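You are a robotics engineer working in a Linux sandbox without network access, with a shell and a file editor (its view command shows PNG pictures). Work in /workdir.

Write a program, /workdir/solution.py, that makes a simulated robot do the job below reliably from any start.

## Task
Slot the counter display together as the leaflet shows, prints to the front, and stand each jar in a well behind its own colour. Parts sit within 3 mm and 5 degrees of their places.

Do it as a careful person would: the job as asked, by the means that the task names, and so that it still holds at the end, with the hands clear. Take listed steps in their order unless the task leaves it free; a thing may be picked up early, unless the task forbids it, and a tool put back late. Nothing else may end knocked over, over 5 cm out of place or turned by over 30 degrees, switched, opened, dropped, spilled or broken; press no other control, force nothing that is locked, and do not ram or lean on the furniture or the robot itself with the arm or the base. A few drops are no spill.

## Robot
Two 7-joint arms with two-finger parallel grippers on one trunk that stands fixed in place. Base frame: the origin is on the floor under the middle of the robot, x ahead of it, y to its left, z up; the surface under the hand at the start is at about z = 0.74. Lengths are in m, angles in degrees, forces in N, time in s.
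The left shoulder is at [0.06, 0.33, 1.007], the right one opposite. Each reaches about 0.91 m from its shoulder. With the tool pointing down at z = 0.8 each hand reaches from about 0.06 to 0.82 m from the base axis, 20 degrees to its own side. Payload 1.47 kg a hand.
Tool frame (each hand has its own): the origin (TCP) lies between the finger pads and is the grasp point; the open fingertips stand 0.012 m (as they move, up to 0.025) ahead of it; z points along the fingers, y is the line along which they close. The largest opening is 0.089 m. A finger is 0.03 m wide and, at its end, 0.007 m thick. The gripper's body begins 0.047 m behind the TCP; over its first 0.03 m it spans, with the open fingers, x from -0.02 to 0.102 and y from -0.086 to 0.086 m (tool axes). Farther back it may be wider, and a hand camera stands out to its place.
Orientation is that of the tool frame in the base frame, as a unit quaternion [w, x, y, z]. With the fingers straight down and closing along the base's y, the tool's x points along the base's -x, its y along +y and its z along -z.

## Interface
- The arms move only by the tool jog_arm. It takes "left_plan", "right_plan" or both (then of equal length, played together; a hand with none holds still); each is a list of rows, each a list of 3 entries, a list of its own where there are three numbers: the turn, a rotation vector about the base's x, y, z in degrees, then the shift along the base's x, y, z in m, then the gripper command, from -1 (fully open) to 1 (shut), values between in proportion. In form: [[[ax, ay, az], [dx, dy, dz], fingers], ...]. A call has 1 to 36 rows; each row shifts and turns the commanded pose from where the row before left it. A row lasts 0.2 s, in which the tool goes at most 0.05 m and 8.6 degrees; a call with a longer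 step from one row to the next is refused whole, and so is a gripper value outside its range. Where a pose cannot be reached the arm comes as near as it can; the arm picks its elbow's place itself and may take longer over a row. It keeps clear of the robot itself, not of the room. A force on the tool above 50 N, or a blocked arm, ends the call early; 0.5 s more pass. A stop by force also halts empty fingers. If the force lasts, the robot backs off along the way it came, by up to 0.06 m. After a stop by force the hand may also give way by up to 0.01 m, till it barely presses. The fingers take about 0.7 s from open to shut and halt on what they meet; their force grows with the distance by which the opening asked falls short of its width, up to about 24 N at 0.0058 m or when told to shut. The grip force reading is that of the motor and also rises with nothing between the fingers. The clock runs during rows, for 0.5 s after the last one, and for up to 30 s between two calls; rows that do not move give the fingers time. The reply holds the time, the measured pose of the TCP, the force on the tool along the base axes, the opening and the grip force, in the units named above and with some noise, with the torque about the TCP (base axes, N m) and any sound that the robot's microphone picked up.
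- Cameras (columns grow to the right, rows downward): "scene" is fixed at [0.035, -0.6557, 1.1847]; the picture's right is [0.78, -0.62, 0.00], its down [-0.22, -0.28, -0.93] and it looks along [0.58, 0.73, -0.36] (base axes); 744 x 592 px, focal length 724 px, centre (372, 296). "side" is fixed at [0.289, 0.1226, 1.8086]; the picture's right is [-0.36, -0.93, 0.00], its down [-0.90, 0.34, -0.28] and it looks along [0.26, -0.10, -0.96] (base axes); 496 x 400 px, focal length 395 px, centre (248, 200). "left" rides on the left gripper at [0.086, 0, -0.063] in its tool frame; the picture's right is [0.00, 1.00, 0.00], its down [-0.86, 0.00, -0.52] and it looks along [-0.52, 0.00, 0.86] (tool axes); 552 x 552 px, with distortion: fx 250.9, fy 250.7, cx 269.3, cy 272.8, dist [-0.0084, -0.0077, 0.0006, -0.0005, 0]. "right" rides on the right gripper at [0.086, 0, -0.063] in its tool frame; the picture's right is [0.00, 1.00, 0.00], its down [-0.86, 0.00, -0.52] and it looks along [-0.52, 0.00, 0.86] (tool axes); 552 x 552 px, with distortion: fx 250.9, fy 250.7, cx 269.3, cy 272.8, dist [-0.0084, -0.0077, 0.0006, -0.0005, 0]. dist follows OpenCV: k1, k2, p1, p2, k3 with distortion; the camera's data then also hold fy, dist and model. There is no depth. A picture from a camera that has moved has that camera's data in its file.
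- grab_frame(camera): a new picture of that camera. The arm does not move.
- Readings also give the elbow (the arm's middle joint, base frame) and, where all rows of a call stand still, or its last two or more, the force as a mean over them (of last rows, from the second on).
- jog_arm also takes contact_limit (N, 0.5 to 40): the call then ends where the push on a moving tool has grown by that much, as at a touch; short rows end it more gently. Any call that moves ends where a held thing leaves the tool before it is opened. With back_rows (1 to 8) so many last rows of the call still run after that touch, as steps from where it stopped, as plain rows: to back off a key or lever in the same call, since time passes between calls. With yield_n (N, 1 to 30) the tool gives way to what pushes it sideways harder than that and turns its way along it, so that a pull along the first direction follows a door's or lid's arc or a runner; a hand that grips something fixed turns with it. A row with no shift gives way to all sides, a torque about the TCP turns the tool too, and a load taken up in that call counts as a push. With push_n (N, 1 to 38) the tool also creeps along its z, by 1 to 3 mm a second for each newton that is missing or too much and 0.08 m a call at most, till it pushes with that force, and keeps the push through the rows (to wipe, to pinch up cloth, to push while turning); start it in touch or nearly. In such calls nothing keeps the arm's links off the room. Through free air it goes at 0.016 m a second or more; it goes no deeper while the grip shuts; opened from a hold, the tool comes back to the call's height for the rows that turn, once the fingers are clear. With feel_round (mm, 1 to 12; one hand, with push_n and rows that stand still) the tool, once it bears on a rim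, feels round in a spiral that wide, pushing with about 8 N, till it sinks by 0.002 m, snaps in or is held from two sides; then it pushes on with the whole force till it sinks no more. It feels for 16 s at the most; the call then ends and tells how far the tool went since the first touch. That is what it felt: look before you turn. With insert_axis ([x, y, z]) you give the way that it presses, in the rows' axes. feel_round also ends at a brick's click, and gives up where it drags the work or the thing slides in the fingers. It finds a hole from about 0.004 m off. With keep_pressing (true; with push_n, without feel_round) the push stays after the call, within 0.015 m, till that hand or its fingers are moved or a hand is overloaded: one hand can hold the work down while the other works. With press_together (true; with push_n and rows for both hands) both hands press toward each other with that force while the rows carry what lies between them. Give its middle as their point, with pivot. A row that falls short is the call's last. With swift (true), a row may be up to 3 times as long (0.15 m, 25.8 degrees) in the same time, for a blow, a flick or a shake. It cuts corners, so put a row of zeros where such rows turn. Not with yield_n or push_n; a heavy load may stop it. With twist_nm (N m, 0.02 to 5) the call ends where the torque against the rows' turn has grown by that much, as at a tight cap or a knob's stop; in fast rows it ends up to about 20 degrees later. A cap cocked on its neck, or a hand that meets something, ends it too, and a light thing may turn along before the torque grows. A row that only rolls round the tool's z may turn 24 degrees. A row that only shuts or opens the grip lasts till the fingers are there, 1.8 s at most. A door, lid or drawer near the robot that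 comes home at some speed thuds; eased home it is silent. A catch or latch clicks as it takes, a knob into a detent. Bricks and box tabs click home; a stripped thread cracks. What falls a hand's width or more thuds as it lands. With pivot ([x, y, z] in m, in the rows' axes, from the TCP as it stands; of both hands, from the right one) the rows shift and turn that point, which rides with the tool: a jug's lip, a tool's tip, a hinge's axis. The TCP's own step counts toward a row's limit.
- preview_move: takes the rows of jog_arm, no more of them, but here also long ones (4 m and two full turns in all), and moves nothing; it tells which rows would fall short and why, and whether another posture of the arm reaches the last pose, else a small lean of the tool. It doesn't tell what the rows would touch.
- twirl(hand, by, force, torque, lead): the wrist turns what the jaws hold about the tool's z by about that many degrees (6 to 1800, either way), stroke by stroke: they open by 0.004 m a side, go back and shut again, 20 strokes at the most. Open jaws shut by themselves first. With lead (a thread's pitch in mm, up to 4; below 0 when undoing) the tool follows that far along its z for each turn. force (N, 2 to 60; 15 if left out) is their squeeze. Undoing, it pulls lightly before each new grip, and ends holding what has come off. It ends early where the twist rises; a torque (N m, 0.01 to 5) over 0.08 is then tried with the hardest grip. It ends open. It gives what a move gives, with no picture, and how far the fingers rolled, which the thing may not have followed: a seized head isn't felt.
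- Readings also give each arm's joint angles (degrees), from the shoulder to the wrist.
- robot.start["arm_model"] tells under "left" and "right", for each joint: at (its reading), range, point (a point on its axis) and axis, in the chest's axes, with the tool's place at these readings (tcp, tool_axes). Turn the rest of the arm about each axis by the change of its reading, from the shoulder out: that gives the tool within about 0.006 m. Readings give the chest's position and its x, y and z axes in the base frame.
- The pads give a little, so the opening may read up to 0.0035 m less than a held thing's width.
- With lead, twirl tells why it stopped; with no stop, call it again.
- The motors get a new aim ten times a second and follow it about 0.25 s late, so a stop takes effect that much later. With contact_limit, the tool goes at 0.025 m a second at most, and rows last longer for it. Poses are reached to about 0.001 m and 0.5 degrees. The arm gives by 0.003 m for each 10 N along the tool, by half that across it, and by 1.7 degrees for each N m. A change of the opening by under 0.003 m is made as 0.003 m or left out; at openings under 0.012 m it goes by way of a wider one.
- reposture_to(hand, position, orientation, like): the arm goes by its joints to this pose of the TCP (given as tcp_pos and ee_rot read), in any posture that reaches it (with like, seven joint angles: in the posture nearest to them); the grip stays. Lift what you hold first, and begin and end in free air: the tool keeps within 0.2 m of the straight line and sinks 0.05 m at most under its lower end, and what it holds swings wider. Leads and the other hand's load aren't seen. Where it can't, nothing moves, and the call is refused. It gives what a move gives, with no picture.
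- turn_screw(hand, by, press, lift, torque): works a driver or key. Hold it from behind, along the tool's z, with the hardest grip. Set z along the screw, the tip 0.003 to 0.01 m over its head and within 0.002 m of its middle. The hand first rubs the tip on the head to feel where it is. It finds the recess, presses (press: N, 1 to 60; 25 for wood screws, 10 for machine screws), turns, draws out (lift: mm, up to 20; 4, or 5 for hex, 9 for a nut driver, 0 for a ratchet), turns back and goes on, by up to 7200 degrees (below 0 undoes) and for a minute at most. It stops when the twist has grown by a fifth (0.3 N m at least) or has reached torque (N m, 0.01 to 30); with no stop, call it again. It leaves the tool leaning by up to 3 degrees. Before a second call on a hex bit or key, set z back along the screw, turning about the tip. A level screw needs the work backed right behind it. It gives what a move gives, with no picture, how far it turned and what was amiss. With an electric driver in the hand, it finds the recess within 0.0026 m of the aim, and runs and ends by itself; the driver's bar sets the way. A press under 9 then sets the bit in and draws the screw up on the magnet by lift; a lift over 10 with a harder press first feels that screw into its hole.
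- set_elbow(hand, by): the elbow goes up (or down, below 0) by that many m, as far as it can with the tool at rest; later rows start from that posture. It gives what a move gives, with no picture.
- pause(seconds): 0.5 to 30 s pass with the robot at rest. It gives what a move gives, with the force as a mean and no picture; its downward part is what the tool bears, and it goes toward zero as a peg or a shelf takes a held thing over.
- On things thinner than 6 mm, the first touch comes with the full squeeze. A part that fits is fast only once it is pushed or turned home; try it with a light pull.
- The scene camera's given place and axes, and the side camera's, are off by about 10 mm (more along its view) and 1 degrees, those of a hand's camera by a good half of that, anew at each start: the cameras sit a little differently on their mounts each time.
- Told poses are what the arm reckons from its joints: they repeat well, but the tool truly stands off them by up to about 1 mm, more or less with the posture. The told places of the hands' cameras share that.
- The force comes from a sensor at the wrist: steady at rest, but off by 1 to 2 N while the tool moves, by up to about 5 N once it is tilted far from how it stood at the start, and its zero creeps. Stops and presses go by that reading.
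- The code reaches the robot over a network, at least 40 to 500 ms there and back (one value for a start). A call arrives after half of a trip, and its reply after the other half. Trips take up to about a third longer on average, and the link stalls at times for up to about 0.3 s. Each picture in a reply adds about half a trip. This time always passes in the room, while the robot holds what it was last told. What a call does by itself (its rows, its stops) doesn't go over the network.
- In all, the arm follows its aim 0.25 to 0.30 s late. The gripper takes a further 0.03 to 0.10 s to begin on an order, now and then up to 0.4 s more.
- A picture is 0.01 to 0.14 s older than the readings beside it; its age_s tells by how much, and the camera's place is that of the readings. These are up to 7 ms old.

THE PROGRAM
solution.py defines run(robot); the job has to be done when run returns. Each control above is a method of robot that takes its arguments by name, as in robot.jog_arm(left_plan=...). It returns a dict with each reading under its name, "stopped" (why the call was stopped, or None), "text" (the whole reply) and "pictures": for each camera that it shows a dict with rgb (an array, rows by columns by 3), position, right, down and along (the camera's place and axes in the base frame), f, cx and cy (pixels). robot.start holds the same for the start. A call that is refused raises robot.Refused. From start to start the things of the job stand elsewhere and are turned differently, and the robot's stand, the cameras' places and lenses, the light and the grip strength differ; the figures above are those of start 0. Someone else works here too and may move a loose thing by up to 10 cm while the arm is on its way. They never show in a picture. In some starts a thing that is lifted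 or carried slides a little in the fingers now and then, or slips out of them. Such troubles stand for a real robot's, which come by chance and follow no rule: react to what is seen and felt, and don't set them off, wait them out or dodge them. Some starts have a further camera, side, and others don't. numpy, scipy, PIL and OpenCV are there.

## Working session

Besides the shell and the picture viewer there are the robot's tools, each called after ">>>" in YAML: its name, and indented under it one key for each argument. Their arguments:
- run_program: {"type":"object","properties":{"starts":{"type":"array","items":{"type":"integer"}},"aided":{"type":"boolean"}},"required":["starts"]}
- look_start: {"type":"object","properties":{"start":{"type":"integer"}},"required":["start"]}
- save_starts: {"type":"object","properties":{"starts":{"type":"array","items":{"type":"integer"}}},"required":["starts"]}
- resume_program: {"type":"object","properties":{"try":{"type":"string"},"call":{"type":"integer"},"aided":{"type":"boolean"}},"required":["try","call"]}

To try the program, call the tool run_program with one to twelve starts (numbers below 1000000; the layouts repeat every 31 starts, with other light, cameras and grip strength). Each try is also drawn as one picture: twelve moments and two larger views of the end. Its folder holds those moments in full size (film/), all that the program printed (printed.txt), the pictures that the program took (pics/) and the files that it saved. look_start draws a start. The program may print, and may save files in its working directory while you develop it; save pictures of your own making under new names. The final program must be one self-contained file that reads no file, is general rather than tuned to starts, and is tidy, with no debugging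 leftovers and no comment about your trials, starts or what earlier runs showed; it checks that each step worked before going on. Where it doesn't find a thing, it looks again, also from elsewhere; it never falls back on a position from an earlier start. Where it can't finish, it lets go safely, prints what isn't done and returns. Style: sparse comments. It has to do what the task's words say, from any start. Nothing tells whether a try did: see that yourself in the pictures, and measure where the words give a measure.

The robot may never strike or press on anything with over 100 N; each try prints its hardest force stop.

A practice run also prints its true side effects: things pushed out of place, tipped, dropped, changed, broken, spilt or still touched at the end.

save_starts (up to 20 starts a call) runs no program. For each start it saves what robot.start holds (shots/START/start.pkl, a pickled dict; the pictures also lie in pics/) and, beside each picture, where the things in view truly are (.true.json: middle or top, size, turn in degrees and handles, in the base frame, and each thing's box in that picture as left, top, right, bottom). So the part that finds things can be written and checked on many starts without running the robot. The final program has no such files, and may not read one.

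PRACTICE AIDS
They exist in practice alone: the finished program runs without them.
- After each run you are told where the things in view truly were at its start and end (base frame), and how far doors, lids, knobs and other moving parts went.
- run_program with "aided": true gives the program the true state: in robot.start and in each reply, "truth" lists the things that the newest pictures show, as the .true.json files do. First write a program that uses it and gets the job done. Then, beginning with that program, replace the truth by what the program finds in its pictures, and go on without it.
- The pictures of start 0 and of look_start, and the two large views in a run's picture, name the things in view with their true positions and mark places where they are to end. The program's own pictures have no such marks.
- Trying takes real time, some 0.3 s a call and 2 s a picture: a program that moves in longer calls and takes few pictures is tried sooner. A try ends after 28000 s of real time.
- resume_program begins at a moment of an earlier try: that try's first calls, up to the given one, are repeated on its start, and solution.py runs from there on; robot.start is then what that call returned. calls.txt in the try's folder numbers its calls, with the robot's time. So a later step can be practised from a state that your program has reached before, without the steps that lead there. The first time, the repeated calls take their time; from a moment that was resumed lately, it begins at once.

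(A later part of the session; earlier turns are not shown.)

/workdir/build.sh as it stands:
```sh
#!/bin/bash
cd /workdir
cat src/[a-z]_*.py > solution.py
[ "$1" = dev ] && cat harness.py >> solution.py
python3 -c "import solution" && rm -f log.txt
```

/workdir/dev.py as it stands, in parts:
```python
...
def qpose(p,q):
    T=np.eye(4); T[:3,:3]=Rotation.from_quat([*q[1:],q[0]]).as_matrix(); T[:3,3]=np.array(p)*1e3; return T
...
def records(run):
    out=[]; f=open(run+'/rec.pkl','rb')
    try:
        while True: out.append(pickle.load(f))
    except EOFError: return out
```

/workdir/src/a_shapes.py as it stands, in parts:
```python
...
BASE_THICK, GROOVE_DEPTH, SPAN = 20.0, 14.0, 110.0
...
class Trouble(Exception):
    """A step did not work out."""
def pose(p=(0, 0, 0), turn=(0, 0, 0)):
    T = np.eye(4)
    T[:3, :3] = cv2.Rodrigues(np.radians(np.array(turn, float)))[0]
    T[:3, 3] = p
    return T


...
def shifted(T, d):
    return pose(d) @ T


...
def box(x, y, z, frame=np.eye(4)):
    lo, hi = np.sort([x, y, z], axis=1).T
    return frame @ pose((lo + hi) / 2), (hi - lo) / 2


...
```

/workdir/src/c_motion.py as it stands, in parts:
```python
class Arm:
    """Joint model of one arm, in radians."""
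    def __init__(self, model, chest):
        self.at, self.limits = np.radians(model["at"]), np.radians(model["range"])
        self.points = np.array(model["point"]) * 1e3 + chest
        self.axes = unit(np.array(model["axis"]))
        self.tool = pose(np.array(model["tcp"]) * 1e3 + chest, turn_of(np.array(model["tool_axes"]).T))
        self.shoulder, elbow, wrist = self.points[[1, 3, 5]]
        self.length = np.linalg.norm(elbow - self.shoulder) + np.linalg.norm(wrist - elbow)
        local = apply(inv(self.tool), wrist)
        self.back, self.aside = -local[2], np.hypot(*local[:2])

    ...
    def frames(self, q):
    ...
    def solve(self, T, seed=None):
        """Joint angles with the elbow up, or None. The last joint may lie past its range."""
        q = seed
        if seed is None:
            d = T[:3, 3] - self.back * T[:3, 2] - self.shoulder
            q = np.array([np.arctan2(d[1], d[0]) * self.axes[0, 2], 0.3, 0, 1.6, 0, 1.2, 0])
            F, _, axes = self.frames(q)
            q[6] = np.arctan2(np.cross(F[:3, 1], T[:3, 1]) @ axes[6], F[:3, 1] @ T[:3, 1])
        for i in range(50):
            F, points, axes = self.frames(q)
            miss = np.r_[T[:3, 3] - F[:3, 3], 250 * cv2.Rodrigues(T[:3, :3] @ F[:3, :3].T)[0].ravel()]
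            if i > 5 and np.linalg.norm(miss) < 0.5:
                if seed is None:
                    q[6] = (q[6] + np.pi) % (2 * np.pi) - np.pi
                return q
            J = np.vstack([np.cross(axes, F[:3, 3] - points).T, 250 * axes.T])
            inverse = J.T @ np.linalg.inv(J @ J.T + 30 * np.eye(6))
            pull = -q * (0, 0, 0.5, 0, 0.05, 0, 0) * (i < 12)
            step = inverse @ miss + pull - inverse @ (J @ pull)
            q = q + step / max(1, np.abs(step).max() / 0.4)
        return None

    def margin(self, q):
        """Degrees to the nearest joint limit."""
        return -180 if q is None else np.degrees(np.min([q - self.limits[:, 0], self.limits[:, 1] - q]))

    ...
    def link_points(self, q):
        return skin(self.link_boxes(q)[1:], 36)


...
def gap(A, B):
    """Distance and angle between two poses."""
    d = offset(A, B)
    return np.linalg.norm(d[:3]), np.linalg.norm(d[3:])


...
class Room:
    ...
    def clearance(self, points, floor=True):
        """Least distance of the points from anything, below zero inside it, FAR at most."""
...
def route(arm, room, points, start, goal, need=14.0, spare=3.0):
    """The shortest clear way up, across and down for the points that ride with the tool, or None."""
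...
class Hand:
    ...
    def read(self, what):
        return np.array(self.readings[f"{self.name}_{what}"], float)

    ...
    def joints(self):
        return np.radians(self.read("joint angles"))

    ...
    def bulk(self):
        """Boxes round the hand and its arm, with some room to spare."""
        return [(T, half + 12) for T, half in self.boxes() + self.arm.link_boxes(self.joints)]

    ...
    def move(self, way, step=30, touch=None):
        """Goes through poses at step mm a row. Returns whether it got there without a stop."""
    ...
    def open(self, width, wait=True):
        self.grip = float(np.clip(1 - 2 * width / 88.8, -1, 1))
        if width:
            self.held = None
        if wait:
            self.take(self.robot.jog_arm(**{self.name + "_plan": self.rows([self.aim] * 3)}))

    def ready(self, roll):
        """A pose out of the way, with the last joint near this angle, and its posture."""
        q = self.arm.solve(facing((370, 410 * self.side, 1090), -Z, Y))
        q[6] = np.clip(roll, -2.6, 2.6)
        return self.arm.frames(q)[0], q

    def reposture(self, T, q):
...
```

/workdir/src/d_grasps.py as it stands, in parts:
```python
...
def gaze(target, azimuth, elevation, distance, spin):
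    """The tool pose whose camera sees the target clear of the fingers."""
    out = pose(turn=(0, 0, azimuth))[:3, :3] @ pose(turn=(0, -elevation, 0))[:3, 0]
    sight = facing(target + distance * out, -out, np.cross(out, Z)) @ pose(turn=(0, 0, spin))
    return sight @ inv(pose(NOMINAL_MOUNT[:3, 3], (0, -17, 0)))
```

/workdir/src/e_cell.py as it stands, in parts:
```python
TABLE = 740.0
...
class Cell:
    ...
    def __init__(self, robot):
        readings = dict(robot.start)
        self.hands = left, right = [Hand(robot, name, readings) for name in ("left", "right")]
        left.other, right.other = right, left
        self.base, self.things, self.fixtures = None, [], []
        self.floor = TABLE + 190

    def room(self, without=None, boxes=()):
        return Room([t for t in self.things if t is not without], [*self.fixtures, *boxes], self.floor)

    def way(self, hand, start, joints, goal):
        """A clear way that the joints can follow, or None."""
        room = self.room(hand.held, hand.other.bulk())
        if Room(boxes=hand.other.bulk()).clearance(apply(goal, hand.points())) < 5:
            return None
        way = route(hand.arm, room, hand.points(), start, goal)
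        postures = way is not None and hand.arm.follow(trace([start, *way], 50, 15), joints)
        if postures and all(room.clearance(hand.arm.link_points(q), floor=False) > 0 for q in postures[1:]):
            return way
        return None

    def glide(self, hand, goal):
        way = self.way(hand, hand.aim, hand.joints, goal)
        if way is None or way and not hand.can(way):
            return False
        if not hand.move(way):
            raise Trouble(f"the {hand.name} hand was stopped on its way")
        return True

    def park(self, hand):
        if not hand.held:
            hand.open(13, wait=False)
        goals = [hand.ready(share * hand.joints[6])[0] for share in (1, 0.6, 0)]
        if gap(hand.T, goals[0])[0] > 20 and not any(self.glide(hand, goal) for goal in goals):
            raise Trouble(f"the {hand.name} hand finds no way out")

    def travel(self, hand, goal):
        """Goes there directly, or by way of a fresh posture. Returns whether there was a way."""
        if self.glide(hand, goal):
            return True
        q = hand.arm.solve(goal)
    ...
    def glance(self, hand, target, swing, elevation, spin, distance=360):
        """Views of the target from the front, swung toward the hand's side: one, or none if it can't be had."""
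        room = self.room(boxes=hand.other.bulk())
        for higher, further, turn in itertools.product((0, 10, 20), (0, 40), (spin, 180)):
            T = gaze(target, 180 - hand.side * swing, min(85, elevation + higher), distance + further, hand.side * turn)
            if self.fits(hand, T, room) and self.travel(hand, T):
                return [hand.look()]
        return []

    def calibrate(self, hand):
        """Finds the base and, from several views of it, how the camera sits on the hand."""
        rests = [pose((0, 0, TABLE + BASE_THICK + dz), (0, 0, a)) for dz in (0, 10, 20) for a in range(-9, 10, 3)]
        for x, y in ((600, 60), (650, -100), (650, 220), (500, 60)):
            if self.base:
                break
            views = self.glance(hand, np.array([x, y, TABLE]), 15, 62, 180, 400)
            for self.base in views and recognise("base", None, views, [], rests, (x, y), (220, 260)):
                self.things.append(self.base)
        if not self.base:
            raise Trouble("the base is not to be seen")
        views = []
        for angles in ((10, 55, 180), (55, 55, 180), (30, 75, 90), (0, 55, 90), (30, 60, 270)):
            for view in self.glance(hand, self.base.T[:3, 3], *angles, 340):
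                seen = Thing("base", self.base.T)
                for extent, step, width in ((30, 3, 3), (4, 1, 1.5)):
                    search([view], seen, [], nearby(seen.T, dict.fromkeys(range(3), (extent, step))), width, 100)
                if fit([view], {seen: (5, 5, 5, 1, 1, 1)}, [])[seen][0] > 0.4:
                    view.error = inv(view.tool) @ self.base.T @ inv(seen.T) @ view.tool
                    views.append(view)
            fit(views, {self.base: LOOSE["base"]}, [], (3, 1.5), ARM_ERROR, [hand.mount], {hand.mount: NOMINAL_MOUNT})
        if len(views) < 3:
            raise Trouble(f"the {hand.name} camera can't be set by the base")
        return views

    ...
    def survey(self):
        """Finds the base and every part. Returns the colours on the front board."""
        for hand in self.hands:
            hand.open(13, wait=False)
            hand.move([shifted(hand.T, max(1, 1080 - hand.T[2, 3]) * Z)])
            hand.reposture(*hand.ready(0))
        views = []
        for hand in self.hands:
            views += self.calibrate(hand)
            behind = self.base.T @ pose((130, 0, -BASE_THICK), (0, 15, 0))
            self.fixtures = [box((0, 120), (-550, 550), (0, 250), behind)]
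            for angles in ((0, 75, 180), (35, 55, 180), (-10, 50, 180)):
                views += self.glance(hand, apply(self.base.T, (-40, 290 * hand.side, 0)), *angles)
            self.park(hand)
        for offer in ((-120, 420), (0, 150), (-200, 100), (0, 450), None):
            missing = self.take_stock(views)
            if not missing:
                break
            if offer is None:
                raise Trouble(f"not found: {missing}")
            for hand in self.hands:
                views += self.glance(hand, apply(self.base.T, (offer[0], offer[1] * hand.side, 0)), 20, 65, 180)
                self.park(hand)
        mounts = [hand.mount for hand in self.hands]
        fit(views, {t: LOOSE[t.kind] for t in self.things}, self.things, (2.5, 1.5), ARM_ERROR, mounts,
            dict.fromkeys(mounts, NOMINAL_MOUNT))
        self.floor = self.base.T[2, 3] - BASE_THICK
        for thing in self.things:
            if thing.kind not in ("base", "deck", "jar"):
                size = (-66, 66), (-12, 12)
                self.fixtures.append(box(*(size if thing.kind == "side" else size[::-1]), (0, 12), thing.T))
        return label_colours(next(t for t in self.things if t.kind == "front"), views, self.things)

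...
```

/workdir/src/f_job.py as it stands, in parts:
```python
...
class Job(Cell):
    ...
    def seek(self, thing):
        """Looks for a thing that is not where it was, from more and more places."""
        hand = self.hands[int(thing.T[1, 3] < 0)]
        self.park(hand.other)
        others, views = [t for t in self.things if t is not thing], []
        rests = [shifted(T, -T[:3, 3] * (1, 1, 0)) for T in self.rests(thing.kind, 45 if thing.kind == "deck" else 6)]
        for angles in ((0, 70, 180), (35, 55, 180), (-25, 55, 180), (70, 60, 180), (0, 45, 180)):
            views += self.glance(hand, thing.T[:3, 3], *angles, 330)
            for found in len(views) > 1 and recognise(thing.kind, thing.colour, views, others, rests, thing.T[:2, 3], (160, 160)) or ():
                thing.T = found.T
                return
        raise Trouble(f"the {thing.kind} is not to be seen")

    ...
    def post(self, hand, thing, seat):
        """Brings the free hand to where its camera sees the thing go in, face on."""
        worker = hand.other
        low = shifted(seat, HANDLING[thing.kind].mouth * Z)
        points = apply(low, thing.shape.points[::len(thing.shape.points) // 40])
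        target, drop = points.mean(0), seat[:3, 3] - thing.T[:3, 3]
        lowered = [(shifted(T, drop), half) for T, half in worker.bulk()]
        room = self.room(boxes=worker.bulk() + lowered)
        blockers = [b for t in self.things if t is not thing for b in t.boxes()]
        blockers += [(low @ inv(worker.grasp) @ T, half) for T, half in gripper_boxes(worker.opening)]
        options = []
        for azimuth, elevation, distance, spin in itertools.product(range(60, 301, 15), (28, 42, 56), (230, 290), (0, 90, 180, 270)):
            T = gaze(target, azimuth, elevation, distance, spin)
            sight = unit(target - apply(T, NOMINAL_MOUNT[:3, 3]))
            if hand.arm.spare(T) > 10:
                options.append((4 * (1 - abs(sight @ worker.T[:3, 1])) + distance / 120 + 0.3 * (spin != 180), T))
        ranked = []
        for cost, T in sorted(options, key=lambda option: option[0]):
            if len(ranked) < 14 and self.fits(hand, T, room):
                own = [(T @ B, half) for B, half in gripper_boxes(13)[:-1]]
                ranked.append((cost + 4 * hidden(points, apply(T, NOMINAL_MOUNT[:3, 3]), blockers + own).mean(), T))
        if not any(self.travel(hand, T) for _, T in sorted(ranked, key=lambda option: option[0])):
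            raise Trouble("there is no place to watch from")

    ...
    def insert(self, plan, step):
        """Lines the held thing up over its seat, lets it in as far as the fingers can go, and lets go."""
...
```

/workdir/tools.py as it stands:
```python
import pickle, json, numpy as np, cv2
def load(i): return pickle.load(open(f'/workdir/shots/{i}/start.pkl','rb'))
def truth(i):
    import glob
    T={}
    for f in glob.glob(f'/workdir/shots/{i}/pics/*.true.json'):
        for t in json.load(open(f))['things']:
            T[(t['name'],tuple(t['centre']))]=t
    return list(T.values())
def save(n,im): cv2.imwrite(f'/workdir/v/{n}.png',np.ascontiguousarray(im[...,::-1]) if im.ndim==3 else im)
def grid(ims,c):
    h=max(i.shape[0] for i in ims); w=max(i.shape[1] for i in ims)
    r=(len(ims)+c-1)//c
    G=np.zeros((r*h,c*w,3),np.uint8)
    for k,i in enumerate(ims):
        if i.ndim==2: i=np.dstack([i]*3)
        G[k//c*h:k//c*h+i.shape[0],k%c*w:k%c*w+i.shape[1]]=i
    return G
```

```bash
cd /workdir; python3 - <<'E'
p='/workdir/src/c_motion.py'; s=open(p).read()
s=s.replace('''        self.points = np.array(model["point"]) * 1e3 + chest
''','''        self.limits[5, 0] = np.radians(12)  # keeps the wrist from flipping over
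        self.points = np.array(model["point"]) * 1e3 + chest
''')
s=s.replace('''        for i in range(50):
            F, points, axes = self.frames(q)
            miss = np.r_[T[:3, 3] - F[:3, 3], 250 * cv2.Rodrigues(T[:3, :3] @ F[:3, :3].T)[0].ravel()]
            if i > 5 and np.linalg.norm(miss) < 0.5:''','''        for i in range(50):
            F, points, axes = self.frames(q)
            miss = np.r_[T[:3, 3] - F[:3, 3], 250 * cv2.Rodrigues(T[:3, :3] @ F[:3, :3].T)[0].ravel()]
            if (i > 5 or seed is not None) and np.linalg.norm(miss) < 0.5:''')
s=s.replace("pull = -q * (0, 0, 0.5, 0, 0.05, 0, 0) * (i < 12)","pull = -q * (0, 0, 0.5, 0, 0.05, 0, 0) * (i < 12 and seed is None)")
open(p,'w').write(s)
p='/workdir/src/e_cell.py'; s=open(p).read()
s=s.replace('''        goals = [hand.ready(share * hand.joints[6])[0] for share in (1, 0.6, 0)]
        if gap(hand.T, goals[0])[0] > 20 and not any(self.glide(hand, goal) for goal in goals):
            raise Trouble(f"the {hand.name} hand finds no way out")
''','''        goals = [hand.ready(share * hand.joints[6])[0] for share in (1, 0.6, 0)]
        if gap(hand.T, goals[0])[0] < 20 or any(self.glide(hand, goal) for goal in goals):
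            return
        high = shifted(hand.aim, np.clip(goals[0][:3, 3] - hand.aim[:3, 3], (-150, -100, 0), (0, 100, 300)))
        hand.move(route(hand.arm, self.room(hand.held, hand.other.bulk()), hand.points(), hand.aim, high) or [])
        if hand.T[2, 3] < high[2, 3] - 40 or not hand.reposture(*hand.ready(0)):
            raise Trouble(f"the {hand.name} hand finds no way out")
''')
s=s.replace("itertools.product((0, 10, 20), (0, 40), (spin, 180))","itertools.product((0, 10, 20), (0, 40), (spin, 0, 180))")
open(p,'w').write(s)
E
cat > /tmp/x.py <<'E'
import sys; sys.path.insert(0,'/workdir')
from dev import *
st=load(0); A=Arm(st['arm_model']['left'],np.array(st['chest position'])*1e3)
q=None
for n,k,r in records('/workdir/runs/009_start0'):
    if n in('jog_arm','reposture_to') and ('left_plan' in k or k.get('hand')=='left'):
        T=qpose(r['left_tcp_pos'],r['left_ee_rot'])
        if q is not None and n=='jog_arm':
            P=T0.copy()
            for a,d,g in k['left_plan']:
                p=P[:3,3]+np.array(d)*1e3; P=pose(turn=a)@P; P[:3,3]=p; q=A.solve(P,q)
            print(np.array(r['left_joint angles']).round(),np.degrees(q).round())
        q=np.radians(r['left_joint angles']); T0=T
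B=np.array([620,65,769.])
for sw in (-20,0,25,50,75):
  for el in (45,60,75):
    print(sw,el,[(lambda T:(lambda q:'%4d/%4d/%4d'%(A.margin(q),*np.degrees(q[5:])) if q is not None else '-'*14)(A.solve(T)))(gaze(B,180-sw,el,340,sp)) for sp in (0,90,180,270)])
E
python3 /tmp/x.py
```

```text
[  7. -41.  35. 165.  16.  10.  13.] [  7. -41.  36. 165.  18.   9.  12.]
[ -1. -44.  50. 168.  18.   0.  25.] [ -1. -44.  50. 168.  17.   1.  25.]
[ 66. -53. -71. 153. -12.  19. -52.] [ 66. -53. -71. 153. -14.  20. -51.]
[ -6.   7.  47. 107. -28.  60. 114.] [-12.   8.  53. 107. -30.  60. 116.]
[  3. -34.  43. 156. -47.  19.  90.] [  2. -35.  44. 156. -46.  18.  88.]
[ -24.   20.   31.   94. -157.  -51.   47.] [ -28.   22.   37.   94. -160.  -50.   50.]
[ -62.  -23.   38.  127. -143.  -46.  138.] [ -58.  -22.   36.  126. -146.  -45.  141.]
[ -56.    6.   -7.  129. -123.  -69.   49.] [ -52.    6.  -10.  130. -122.  -69.   48.]
[ -64.  -40.   41.  138. -132.  -44.  141.] [ -62.  -39.   40.  138. -133.  -44.  142.]
-20 45 ['  41/  53/ -98', '   8/  78/-166', '  38/  66/ 136', '  15/  27/  29']
-20 60 ['  53/  65/-121', '   2/  81/ 172', '  43/  55/ 112', '  12/  24/ -18']
-20 75 ['  39/  87/-135', '  21/  95/ 153', '  41/  53/  85', '  28/  40/ -49']
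0 45 ['  26/  38/-124', '   4/  59/-170', '  25/  47/ 139', ' -24/ -12/ -51']
0 60 ['  29/  58/-145', '  13/  62/ 161', '  18/  30/ 101', '   6/  18/ -79']
0 75 ['  20/  87/-154', '  35/  77/ 139', '  23/  35/  59', '  33/  45/ -83']
25 45 ['  -4/  28/-179', '   0/  26/ 175', ' -75/ -63/   0', '   0/  25/-175']
25 60 ['  -4/  55/-179', '  27/  39/ 137', ' -22/ -10/   2', '  26/  38/-136']
25 75 ['  -4/  88/-179', '  47/  59/ 116', '  10/  22/   0', '  47/  59/-115']
50 45 ['  26/  38/ 125', ' -24/ -12/  55', '  25/  47/-139', '   4/  58/ 170']
50 60 ['  28/  58/ 146', '   6/  18/  81', '  17/  29/-100', '  13/  61/-161']
50 75 ['  19/  87/ 155', '  33/  45/  84', '  23/  35/ -58', '  36/  76/-138']
75 45 ['  45/  57/  94', '  22/  34/ -32', '  39/  69/-135', '   8/  83/ 166']
75 60 ['  54/  66/ 116', '  15/  27/   8', '  48/  60/-114', '   0/  86/-174']
75 75 ['  44/  86/ 130', '  27/  39/  41', '  44/  56/ -88', '  19/ 101/-155']
```

```bash
cd /workdir; python3 - <<'E'
p='/workdir/src/e_cell.py'; s=open(p).read()
s=s.replace("room.clearance(hand.arm.link_points(q), floor=False) > 0","room.clearance(hand.arm.link_points(q)) > 0")
s=s.replace('''        self.base, self.things, self.fixtures = None, [], []
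        self.floor = TABLE + 190
''','''        self.base, self.things, self.floor = None, [], TABLE + 10
        self.fixtures = [box((330, 1200), (-700, 700), (TABLE, TABLE + 185))]
''')
s=s.replace('''            behind = self.base.T @ pose((130, 0, -BASE_THICK), (0, 15, 0))
            self.fixtures = [box((0, 120), (-550, 550), (0, 250), behind)]
''','''            leaflet = box((0, 120), (-550, 550), (0, 250), self.base.T @ pose((130, 0, -BASE_THICK), (0, 15, 0)))
            self.fixtures[1:] = [leaflet]
''')
s=s.replace('''        self.floor = self.base.T[2, 3] - BASE_THICK
''','''        self.floor, self.fixtures = self.base.T[2, 3] - BASE_THICK, [leaflet]
''')
s=s.replace("itertools.product((0, 10, 20), (0, 40), (spin, 0, 180))","itertools.product((0, 10, 20), (0, 40), spin + np.array([0, 45, -45, 90, -90]))")
s=s.replace("((10, 55, 180), (55, 55, 180), (30, 75, 90), (0, 55, 90), (30, 60, 270))","((-5, 50, 0), (-15, 60, 180), (25, 72, 90), (65, 55, 0), (70, 60, 180), (25, 68, 270))")
s=s.replace("15, 62, 180, 400","0, 62, 0, 380")
s=s.replace("((0, 75, 180), (35, 55, 180), (-10, 50, 180))","((0, 75, 90), (35, 55, 0), (-25, 50, 0))")
s=s.replace("20, 65, 180)","20, 70, 90)")
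open(p,'w').write(s)
p='/workdir/src/f_job.py'; s=open(p).read()
s=s.replace("((0, 70, 180), (35, 55, 180), (-25, 55, 180), (70, 60, 180), (0, 45, 180))","((0, 72, 90), (35, 55, 0), (-30, 55, 0), (70, 60, 0), (0, 50, 90))")
s=s.replace("(230, 290), (0, 90, 180, 270))","(230, 290), range(0, 360, 45))").replace(" + 0.3 * (spin != 180), T))"," + 0.3 * (spin % 180 > 0), T))")
open(p,'w').write(s)
E
./build.sh dev
```

```text
(no output)
```

>>> run_program:
  starts: [0]

```text
start 0: the program ran to its end; ended at 188 s after 88 calls; force stops 0; side effects: none; picture: runs/010_start0/film.png
truly, at the start (base frame, m): stepped side board middle [0.623, -0.107, 0.816], turned -90.0 degrees; stepped side board middle [0.623, -0.155, 0.816], turned -90.0 degrees; jar deck middle [0.467, 0.35, 0.756], turned -90.0 degrees; jar deck middle [0.467, 0.065, 0.756], turned -90.0 degrees; low front board middle [0.535, 0.35, 0.771], turned -90.0 degrees; riser board middle [0.646, 0.35, 0.793], turned -90.0 degrees; tall back board middle [0.702, 0.35, 0.831], turned -90.0 degrees; header sign middle [0.59, 0.35, 0.794], turned -90.0 degrees; pine bath salts jar middle [0.69, -0.229, 0.777], turned -142.0 degrees; lemon bath salts jar middle [0.54, -0.3, 0.777], turned -77.0 degrees; rose bath salts jar middle [0.47, -0.14, 0.777], turned -100.0 degrees; lake bath salts jar middle [0.68, -0.3, 0.777], turned -73.0 degrees; pine bath salts jar middle [0.554, -0.235, 0.777], turned -119.0 degrees; lemon bath salts jar middle [0.61, -0.3, 0.777], turned -69.0 degrees; rose bath salts jar middle [0.61, -0.22, 0.777], turned -92.0 degrees; lake bath salts jar middle [0.47, -0.26, 0.777], turned -115.0 degrees
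truly, at the end (base frame, m): stepped side board middle [0.623, -0.107, 0.816], turned -90.0 degrees; stepped side board middle [0.623, -0.155, 0.816], turned -90.0 degrees; jar deck middle [0.467, 0.35, 0.756], turned -90.0 degrees; jar deck middle [0.467, 0.065, 0.756], turned -90.0 degrees; low front board middle [0.535, 0.35, 0.771], turned -90.0 degrees; riser board middle [0.646, 0.35, 0.793], turned -90.0 degrees; tall back board middle [0.702, 0.35, 0.831], turned -90.0 degrees; header sign middle [0.59, 0.35, 0.794], turned -90.0 degrees; pine bath salts jar middle [0.69, -0.229, 0.777], turned -142.0 degrees; lemon bath salts jar middle [0.54, -0.3, 0.777], turned -77.0 degrees; rose bath salts jar middle [0.47, -0.14, 0.777], turned -100.0 degrees; lake bath salts jar middle [0.68, -0.3, 0.777], turned -73.0 degrees; pine bath salts jar middle [0.554, -0.235, 0.777], turned -119.0 degrees; lemon bath salts jar middle [0.61, -0.3, 0.777], turned -69.0 degrees; rose bath salts jar middle [0.61, -0.22, 0.777], turned -92.0 degrees; lake bath salts jar middle [0.47, -0.26, 0.777], turned -115.0 degrees
```

```bash
cd /workdir; cat runs/010_start0/log.txt | grep -v travel | cut -c1-200 | head -70
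```

```text
[1 1s]   jog l n1 [ 363.8  144.6 1095.2] F [-0.1  0.   0.2] w12.9 sw 13 J7 -140 
[2 5s]   rep l n0 [ 370.1  410.3 1089.7] F [-0.1 -0.4  0. ] w12.9 sw 0 J7 0 
[3 7s]   jog r n2 [ 410.8 -212.8 1080.2] F [-0.2  0.2 -0.3] w12.9 sw 23 J7 -146 
[4 11s]   rep r n0 [ 369.8 -410.2 1090.3] F [-0.1  0.2 -0.2] w12.9 sw 0 J7 0 
[5 15s]   rep l n0 [ 370.2  410.3 1089.9] F [-0.4 -0.1  0. ] w12.9 sw 2 J7 -143 
[7 19s]   jog l n13 [ 518.4   60.2 1030. ] F [-0.7  0.3  0.3] w12.9 sw 1 J7 -143 
[10 22s]   jog l n2 [ 504.1   52.  1011.4] F [-0.9  0.  -0.4] w12.9 sw -1 J7 -127 
[13 28s]   jog l n14 [ 370.4  411.1 1089. ] F [-0.4 -0.3 -0.2] w12.9 sw 2 J7 -126 
[14 33s]   rep l n0 [ 369.6  409.9 1090. ] F [0.2 0.  0. ] w12.9 sw 0 J7 105 
[16 38s]   jog l n16 [421.1   8.2 997.9] F [-2.9 -0.4 -0.3] w12.9 sw -13 J7 99 
[19 42s]   jog l n8 [ 518.    39.3 1016.4] F [-1.3 -0.3  0.4] w12.9 sw 4 J7 123 
[22 47s]   jog l n8 [ 579.7  150.  1014.4] F [-0.8  0.2 -1.1] w12.9 sw 5 J7 125 
[25 52s]   jog l n12 [ 369.2  410.5 1088.1] F [0.2 0.2 0.1] w12.9 sw -16 J7 114 
[26 57s]   rep l n0 [ 369.6  410.  1090.1] F [-0.2 -0.3 -0.3] w12.9 sw 1 J7 -108 
[28 61s]   jog l n9 [551.4 255.4 993.5] F [-1.9  0.4 -2.2] w12.9 sw 0 J7 -109 
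[31 65s]   jog l n8 [ 561.5  163.5 1005.9] F [-1.4  0.2 -1.3] w12.9 sw 0 J7 -124 
[32 65s] calibrate left n6 mount [ 0.4 -2.1  5.5 -0.1  0.5  0.2] base [620.2  65.1 769.7   0.    0.1   0.1] cpu 3.3
[34 71s]   jog l n11 [ 372.   409.1 1090.6] F [-0.1  0.4 -0.2] w12.9 sw 3 J7 -122 
[35 77s]   rep l n0 [ 370.1  409.9 1090.3] F [ 0.  -0.1  0. ] w12.9 sw -1 J7 115 
[37 81s]   jog l n7 [ 508.3  291.8 1035.3] F [-0.8 -0.1  0.5] w12.9 sw -6 J7 111 
[40 86s]   jog l n9 [ 493.   414.8 1032.1] F [-0.7  0.2 -0.4] w12.9 sw 0 J7 120 
[43 89s]   jog l n5 [ 369.7  409.2 1090.4] F [ 0.  -0.1  0.1] w12.9 sw -2 J7 118 
[44 95s]   rep l n0 [ 370.3  409.1 1090.2] F [-0.4 -0.2  0. ] w12.9 sw 1 J7 -135 
[46 99s]   jog l n6 [ 464.6  302.1 1021.6] F [-1.4 -0.4  0.4] w12.9 sw -6 J7 -141 
[49 102s]   jog l n6 [ 370.   410.2 1089.8] F [-0.1 -0.5 -0.1] w12.9 sw 2 J7 -140 
[50 106s]   rep r n0 [ 369.7 -409.9 1090.3] F [-0.1  0.5 -0.1] w12.9 sw 1 J7 -115 
[52 111s]   jog r n18 [ 504.9   76.2 1005.6] F [-0.9  0.4 -0.6] w12.9 sw 10 J7 -109 
[55 117s]   jog r n14 [486.8  36.2 990.4] F [-1.   0.2 -0.5] w12.9 sw 0 J7 -11 
[58 124s]   jog r n20 [ 523.2   90.8 1005.7] F [-0.7 -0.3 -0.4] w12.9 sw 10 J7 132 
[61 128s]   jog r n8 [ 579.9  -18.4 1010.1] F [-0.3  0.2  0.4] w12.9 sw 6 J7 140 
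[64 134s]   jog r n16 [ 368.4 -409.5 1088.4] F [0.4 0.1 0.5] w12.9 sw 0 J7 140 
[65 141s]   rep r n0 [ 370.1 -409.8 1089.8] F [0.4 0.5 0.1] w12.9 sw 1 J7 -147 
[67 146s]   jog r n15 [635.8 -76.7 989.3] F [0.5 0.3 1.1] w12.9 sw 5 J7 -160 
[70 151s]   jog r n7 [ 560.   -31.7 1005.4] F [-0.5  0.5  0. ] w12.9 sw 0 J7 -107 
[71 151s] calibrate right n6 mount [-1.8 -8.4 -9.1  0.   0.3 -0.2] base [619.5  66.  768.9   0.    0.1   0. ] cpu 2.7
[73 157s]   jog r n15 [ 369.3 -410.7 1090.8] F [0.2 0.8 0. ] w12.9 sw 7 J7 -103 
[74 163s]   rep r n0 [ 369.5 -410.3 1089.6] F [0.3 0.2 0.2] w12.9 sw 0 J7 131 
[76 166s]   jog r n10 [ 508.7 -159.4 1034.2] F [-0.8 -0.1 -0.5] w12.9 sw -2 J7 129 
[79 170s]   jog r n9 [ 493.  -284.  1030.6] F [-0.5  0.8  0.2] w12.9 sw -4 J7 137 
[82 174s]   jog r n7 [ 370.1 -409.7 1089. ] F [ 0.2  0.2 -0.2] w12.9 sw -1 J7 136 
[83 180s]   rep r n0 [ 370.3 -409.9 1089.6] F [0.3 0.4 0. ] w12.9 sw 1 J7 -112 
[85 184s]   jog r n9 [ 463.9 -169.4 1019.5] F [-0.7  0.1 -0.5] w12.9 sw -9 J7 -121 
[88 188s]   jog r n9 [ 369.8 -410.4 1090.5] F [0.2 0.4 0.5] w12.9 sw 2 J7 -119 
[88 188s] take_stock [] cpu 49.3
[88 188s]    fit [11, 17, 20, 23, 29, 32, 38, 41, 47, 53, 56, 59, 62, 68, 71, 77, 80, 86] base 0.98/6261 [ 0.3 -0.5  0.6 -0.   0.  -0. ]; back 0.76/1963 [ 0.1  0.1  0.2  0.1 -0.1  0.1]; header 0.82/13
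[88 188s] survey ['pine', 'lemon', 'rose', 'lake'] [ 0.4 -1.9  5.5 -0.   0.5  0.2] [-1.5 -8.1 -9.6  0.   0.2 -0.3]
[88 188s]    base  [619.8  65.5 769.5   0.    0.1   0. ]
[88 188s]    back  [701.8 350.4 749.3  -0.   -0.1   0. ]
[88 188s]    header  [590.5 350.5 749.3  -0.2  -0.3  -0.1]
[88 188s]    riser  [645.8 350.4 749.7   0.1  -0.1   0. ]
[88 188s]    front  [534.5 350.2 749.9   0.1   0.3   0.1]
[88 188s]    side  [ 622.4 -106.4  750.    -0.     0.1   -0.1]
[88 188s]    side  [ 622.5 -154.4  749.9   -0.1    0.    -0.1]
[88 188s]    deck  [466.6 350.2 750.1   0.   -0.2   0. ]
[88 188s]    deck  [466.6  65.4 750.1  -0.    0.2   0. ]
[88 188s]    jar pine [ 553.7 -234.1  749.     0.4    0.2    0. ]
[88 188s]    jar pine [ 689.5 -228.1  748.1    0.1    0.4    0. ]
[88 188s]    jar lemon [ 609.8 -299.1  749.2    0.2    0.1    0. ]
[88 188s]    jar lemon [ 539.6 -299.2  749.3    0.1    0.3    0. ]
[88 188s]    jar rose [ 609.5 -219.   749.7   -0.1    0.2    0. ]
[88 188s]    jar rose [ 469.8 -139.1  749.9   -0.2    0.     0. ]
[88 188s]    jar lake [ 470.  -259.   749.     0.3   -0.1    0. ]
[88 188s]    jar lake [ 679.6 -299.3  748.4    0.5    0.3    0. ]
[88 188s] END real 156 cpu 59 pics 19
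```

```bash
cd /workdir; echo '{"stop":8,"resume":"/workdir/runs/010_start0/state0.pkl"}' > cfg.json; cat > lg.sh <<'E'
#!/bin/bash
# lg.sh run [from-regex] [n] [width]
f=$(ls -d /workdir/runs/$1*/ | head -1)log.txt
awk -v pat="${2:-.}" '$0 ~ pat {p=1} p' $f | grep -v "travel .* True" | sed 's/  */ /g; s/\[ /[/g; s/ \]/]/g; s/-0\. /0 /g; s/0\. /0 /g; s/ cpu 0\.[0-9]$//' | cut -c1-${4:-220} | head -${3:-80}
E
chmod +x lg.sh
```

```text
(no output)
```

>>> resume_program:
  try: "010_start0"
  call: 88
  aided: true

```text
start 0: the program ran to its end; ended at 527 s after 173 calls; force stops 0; side effects: display riser is still touched; picture: runs/011_start0/film.png
truly, at the start (base frame, m): stepped side board middle [0.623, -0.107, 0.816], turned -90.0 degrees; stepped side board middle [0.623, -0.155, 0.816], turned -90.0 degrees; jar deck middle [0.467, 0.35, 0.756], turned -90.0 degrees; jar deck middle [0.467, 0.065, 0.756], turned -90.0 degrees; low front board middle [0.535, 0.35, 0.771], turned -90.0 degrees; riser board middle [0.646, 0.35, 0.793], turned -90.0 degrees; tall back board middle [0.702, 0.35, 0.831], turned -90.0 degrees; header sign middle [0.59, 0.35, 0.794], turned -90.0 degrees; pine bath salts jar middle [0.69, -0.229, 0.777], turned -142.0 degrees; lemon bath salts jar middle [0.54, -0.3, 0.777], turned -77.0 degrees; rose bath salts jar middle [0.47, -0.14, 0.777], turned -100.0 degrees; lake bath salts jar middle [0.68, -0.3, 0.777], turned -73.0 degrees; pine bath salts jar middle [0.554, -0.235, 0.777], turned -119.0 degrees; lemon bath salts jar middle [0.61, -0.3, 0.777], turned -69.0 degrees; rose bath salts jar middle [0.61, -0.22, 0.777], turned -92.0 degrees; lake bath salts jar middle [0.47, -0.26, 0.777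], turned -115.0 degrees
truly, at the end (base frame, m): stepped side board middle [0.62, 0.175, 0.822], turned -90.0 degrees; stepped side board middle [0.62, -0.045, 0.822], turned -90.0 degrees; jar deck middle [0.656, 0.065, 0.851], turned -90.0 degrees; jar deck middle [0.582, 0.065, 0.806], turned -90.0 degrees; low front board middle [0.535, 0.35, 0.771], turned -90.0 degrees; riser board middle [0.621, 0.064, 0.936], turned -90.0 degrees; tall back board middle [0.688, 0.066, 0.851], turned -90.0 degrees; header sign middle [0.59, 0.35, 0.794], turned -90.0 degrees; pine bath salts jar middle [0.69, -0.229, 0.777], turned -142.0 degrees; lemon bath salts jar middle [0.54, -0.3, 0.777], turned -77.0 degrees; rose bath salts jar middle [0.47, -0.14, 0.777], turned -100.0 degrees; lake bath salts jar middle [0.68, -0.3, 0.777], turned -73.0 degrees; pine bath salts jar middle [0.554, -0.235, 0.777], turned -119.0 degrees; lemon bath salts jar middle [0.61, -0.3, 0.777], turned -69.0 degrees; rose bath salts jar middle [0.61, -0.22, 0.777], turned -92.0 degrees; lake bath salts jar middle [0.47, -0.26, 0.777], turned -115.0 degrees
step 0 call 88; step 1 call 113; step 2 call 140; step 3 call 168; step 4 call 212; step 5 call 249; ^^^^^^^^^^
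  File "solution.py", line 1339, in run
    job.do(step)
    ~~~~~~^^^^^^
  File "solution.py", line 1508, in _do2
    return _do(self, step)
  File "solution.py", line 1330, in do
    self.insert(plan, step)
    ~~~~~~~~~~~^^^^^^^^^^^^
  File "solution.py", line 1295, in insert
    if not self.travel(hand, tool(high)):
           ~~~~~~~~~~~^^^^^^^^^^^^^^^^^^
  File "solution.py", line 1405, in g
    r = f(*a, **k)
  File "solution.py", line 1037, in travel
    if self.glide(hand, goal):
       ~~~~~~~~~~^^^^^^^^^^^^
  File "solution.py", line 1021, in glide
    raise Trouble(f"the {hand.name} hand was stopped on its way")
<run_path>.Trouble: the left hand was stopped on its way
```

```bash
cd /workdir; ./lg.sh 011 . 75
```

```text
[88 0s] STEP 0 left side board real 90
[88 0s] plan left c2.8 tip [25. 0 72.] z [0.3 0 -1.] take w22 [0 0 0.] put h0.0 [0 0 0.] thing [622.4 -106.4 750 0 0.1 -0.1]
[90 195s] jog l n21 [641.5 -106. 901.5] F [-0.9 0 0.2] w12.9 sw 14 J7 50 
[91 196s] jog l n2 [640.9 -105.2 901.4] F [-0.7 -0.2 0.] w21.5 sw 14 J7 50 
[92 196s] fit [92] side 0.96/122 [0.6 -0.2 0.4 0 -0.1 0.2] err
[93 202s] jog l n17 c6 [641.6 -106.3 846.] F [-1. -0.1 0.] w21.5 sw 15 J7 53 
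[94 202s] fit [94] side 0.83/106 [0 -1.2 0 -0.5 0.1 -0.] err
[95 204s] jog l n2 [641.7 -106.2 846.1] F [-0.7 -0.2 0.1] w5.3 sw 15 J7 53 
[96 207s] jog l n6 [640.8 -106.6 865.2] F [-1.2 0 -0.4] w5.0 sw 15 J7 52 
[98 212s] jog l n12 [638.8 174.5 898.9] F [-0.7 -0.1 -0.4] w5.0 sw 7 J7 28 
[100 217s] jog r n19 [576.6 47.7 862.6] F [0.1 -0.6 0.6] w12.9 sw 10 J7 -60 
[100 217s] post eye [20.7 -203.1 147.2]
[102 217s] fit [101, 102] base 0.96/509 ; side 0.83/265 [-0.1 0.2 -0.7 0 0.1 0.] err [-0.1 0 0.2 0 -0.1 0.] [0.4 -1.1 -0.4 0 0 0.]
[102 217s] gauge grasp [18.6 -0.2 96.6 178.4 -0.1 23.6]
[103 222s] jog l n7 [638.7 173.7 875.8] F [-0.6 -0.3 -0.4] w5.3 sw 8 J7 30 
[104 224s] jog l n2 c5 [638.7 175.4 870.5] F [-1. -0.1 -0.4] w5.3 sw 8 J7 30 
[106 224s] fit [105, 106] base 0.96/361 ; side 0.85/284 [-0.6 0.1 0 0 0 -0.] err [-0.8 -0.2 0.2 0 -0.1 0.] [0.1 0 0.1 0 0 0.1]
[106 224s] gauge grasp [19.2 -0.3 96.5 -178.4 0 -23.6]
[106 224s] misfit 0.5 -0.5 [-0.5 0.2 -0.5 0 0 -0.] at [619.3 175.7 774. 0 0.1 0.]
[107 230s] jog l n18 c5 [639.3 174.8 851.8] F [-3. 0.6 2.7] w5.3 sw 8 J7 31 
[109 230s] fit [108, 109] base 0.82/314 ; side 0.84/228 [0.3 0.1 0.5 0.2 0 0.1] err [-0.5 -0.1 0 0 0 0.] [0.1 0.1 0.1 0 0 0.]
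[109 230s] gauge grasp [18.9 -0.2 96.1 178.3 -0.1 23.5]
[109 230s] misfit 0.7 0.3 [0.5 -0.3 0.2 0.1 0 0.] at [620.2 175.2 755.8 0.1 0.1 0.1]
[110 234s] jog l n2 [638.9 174.9 850.6] F [-0.6 -0.2 -0.2] w12.9 sw 8 J7 32 
[111 237s] jog l n11 c8 [639. 174.7 901.2] F [-0.8 -0.1 -0.5] w12.9 sw 8 J7 28 
[113 237s] fit [112, 113] base 0.87/428 ; side 0.90/252 [-0.3 0.2 0 -0.1 0 -0.] err [-0.4 0 0.2 0 -0.1 -0.] [0 0 0.1 0 0 0.]
[113 237s] misfit 0.3 0.3 [0.2 0 0.3 0.1 0 0.] at [620 175.4 755.8 0.1 0.1 0.1]
[113 237s] STEP 1 right side board real 138
[113 237s] plan right c2.0 tip [15. 0 59.] z [0 0 -1.] take w22 [0 0 0.] put h0.0 [0 0 0.] thing [622.5 -154.4 749.9 -0.1 0 -0.1]
[115 243s] jog l n14 [369.2 410.5 1090.2] F [0.1 -0.2 -0.1] w12.9 sw -4 J7 25 
[117 247s] jog r n11 [638. -154.8 885.9] F [0.1 0.3 0.9] w12.9 sw -4 J7 13 
[118 248s] jog r n2 [637.7 -155.1 885.7] F [0.3 0.2 0.1] w21.5 sw -4 J7 13 
[119 248s] fit [119] side 0.90/102 [1.5 -0.5 0.5 -0.3 0.1 0.1] err
[120 253s] jog r n15 c6 [639.4 -154.6 833.6] F [0.3 0.2 0.5] w21.5 sw -4 J7 13 
[121 253s] fit [121] side 0.87/76 [0.2 -0.3 0.1 0 -0.1 0.2] err
[122 256s] jog r n2 [639.5 -154.6 833.9] F [0.4 0.4 0.5] w5.0 sw -4 J7 13 
[123 258s] jog r n6 [639.3 -154.5 853.7] F [0.2 0.1 -0.3] w5.0 sw -4 J7 13 
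[125 260s] jog r n4 [635.3 -44.4 887.3] F [0.9 -0.2 -0.3] w5.0 sw -4 J7 24 
[127 265s] jog l n15 [577.5 82.4 863.4] F [-2.5 0.3 -3.8] w12.9 sw 2 J7 -59 
[127 265s] post eye [21.4 202.2 148.3]
[129 265s] fit [128, 129] base 0.86/409 ; side 0.45/62 [0 0 0 0.5 0 0.]; side 0.85/226 [-1.3 -0.1 -1.1 0.1 0 -0.] err [-0.6 0.7 0.3 0 0 0.] [-0.4 0 -0.8 0 -0.1 -0.1]
[129 265s] gauge grasp [16.3 0.3 84.8 179.9 0 -0.]
[130 269s] jog r n6 [636.5 -44.6 863.5] F [0.5 0.1 0.1] w5.3 sw -3 J7 24 
[131 271s] jog r n2 c5 [636.8 -44.6 859.3] F [0.5 0 -0.2] w5.3 sw -4 J7 24 
[133 271s] fit [132, 133] base 0.89/332 ; side 0.24/49 ; side 0.87/248 [0.1 0.3 -0.3 0 0 -0.1] err [-0.6 0.7 0.3 0 0 -0.] [0 -0.2 -0.2 0.1 0 -0.2]
[133 271s] gauge grasp [16.2 0.1 85.1 179.9 0.2 0.1]
[133 271s] misfit 0.9 0.0 [0.4 -0.1 -0.2 0 0.2 -0.3] at [620.2 -44.6 774.3 0 0.3 -0.3]
[134 277s] jog r n18 c5 [636.5 -44.3 840.1] F [-0.2 -0.1 2.7] w5.0 sw -3 J7 24 
[136 277s] fit [135, 136] base 0.77/290 ; side 0.15/26 ; side 0.84/193 [0.9 -0.1 0.2 0 -1. 0.] err [-0.8 0.8 0.1 0 0 0.] [-0.1 -0.2 -0.3 0.1 0 -0.1]
[136 277s] gauge grasp [16.5 0.2 84.7 179.9 0.2 0.1]
[136 277s] misfit 0.6 0.3 [-0.3 0.1 0.1 0 0.2 -0.3] at [619.6 -44.4 755.5 0 0.3 -0.2]
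[137 281s] jog r n2 [636.1 -44.4 839.] F [0.3 0 0.4] w12.9 sw -3 J7 24 
[138 284s] jog r n10 c8 [635.8 -45.3 885.2] F [0.5 -0.1 0.] w12.9 sw -3 J7 24 
[140 284s] fit [139, 140] base 0.73/328 ; side 0.43/63 ; side 0.88/222 [-0.1 -0.3 -0.1 0 0 0.2] err [-0.5 0.1 0 0 -0.1 -0.] [-0.1 -0.2 -0.2 0.1 0 -0.1]
[140 284s] misfit 0.5 0.2 [-0.4 -0.2 -0.1 0 0.2 -0.] at [619.4 -44.7 755.4 0 0.3 -0.]
[140 284s] STEP 2 lower deck real 184
[140 284s] plan right c3.1 tip [0 0 1.3] z [0 0 -1.] take w76 [0 0 0.] put h0.0 [0 0 0.] thing [466.6 65.4 750.1 0 0.2 0.]
[142 290s] jog l n15 [369.5 410.3 1089.9] F [0 -0.2 0.2] w12.9 sw 3 J7 -57 
[144 295s] jog r n15 [466.7 65.5 807.9] F [0.2 0 0.8] w12.9 sw 5 J7 -40 
[145 297s] jog r n2 [466.7 65.5 808.2] F [0.2 0.5 0.5] w75.9 sw 5 J7 -40 
[146 297s] fit [146] deck 0.98/294 [-0.6 -0.5 -0.4 0.1 0 0.] err
[147 301s] jog r n11 c6 [466.2 66.7 774.6] F [0.3 0.5 0.] w75.9 sw 6 J7 -39 
[148 301s] fit [148] deck 0.95/279 [-0.6 0.2 -0.2 0 0 0.] err
[149 304s] jog r n2 [466.2 66. 775.1] F [0.1 0.3 0.1] w54.1 sw 6 J7 -39 
[150 306s] jog r n6 [466.4 65.6 794.5] F [0.3 0.2 -0.8] w54.1 sw 5 J7 -40 
[152 309s] jog r n8 [581.9 65.1 871.1] F [0.4 0.8 -0.3] w54.1 sw 7 J7 -48 
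[152 309s] travel left False
[152 309s] travel left False
[152 309s] travel left False
[153 314s] rep l n0 [369.9 410.1 1089.8] F [-0.5 -0.4 -0.2] w12.9 sw 0 J7 122 
[155 321s] jog l n24 [424.3 69.3 847.1] F [-5.2 -0.4 -1.8] w12.9 sw 16 J7 116 
[155 321s] post eye [-197.6 -53.1 127.6]
[157 321s] fit [156, 157] base 0.63/291 ; side 0.83/169 [-0.1 0 0 -0.5 0 0.1]; side 0.73/140 ; deck 0.96/587 [-0.3 -0.8 0.5 0.8 0 0.4] err [-0.3 0.1 0.1 -0.1 -0.1 -0.] [0.3 -0.5 -0.1 0 0 0.]
[157 321s] gauge grasp [0.3 0.9 25.5 -127.6 -126.8 -0.3]
[158 325s] jog r n6 [582.2 66.4 846.1] F [0.8 0.7 -0.8] w54.1 sw 7 J7 -48 
```

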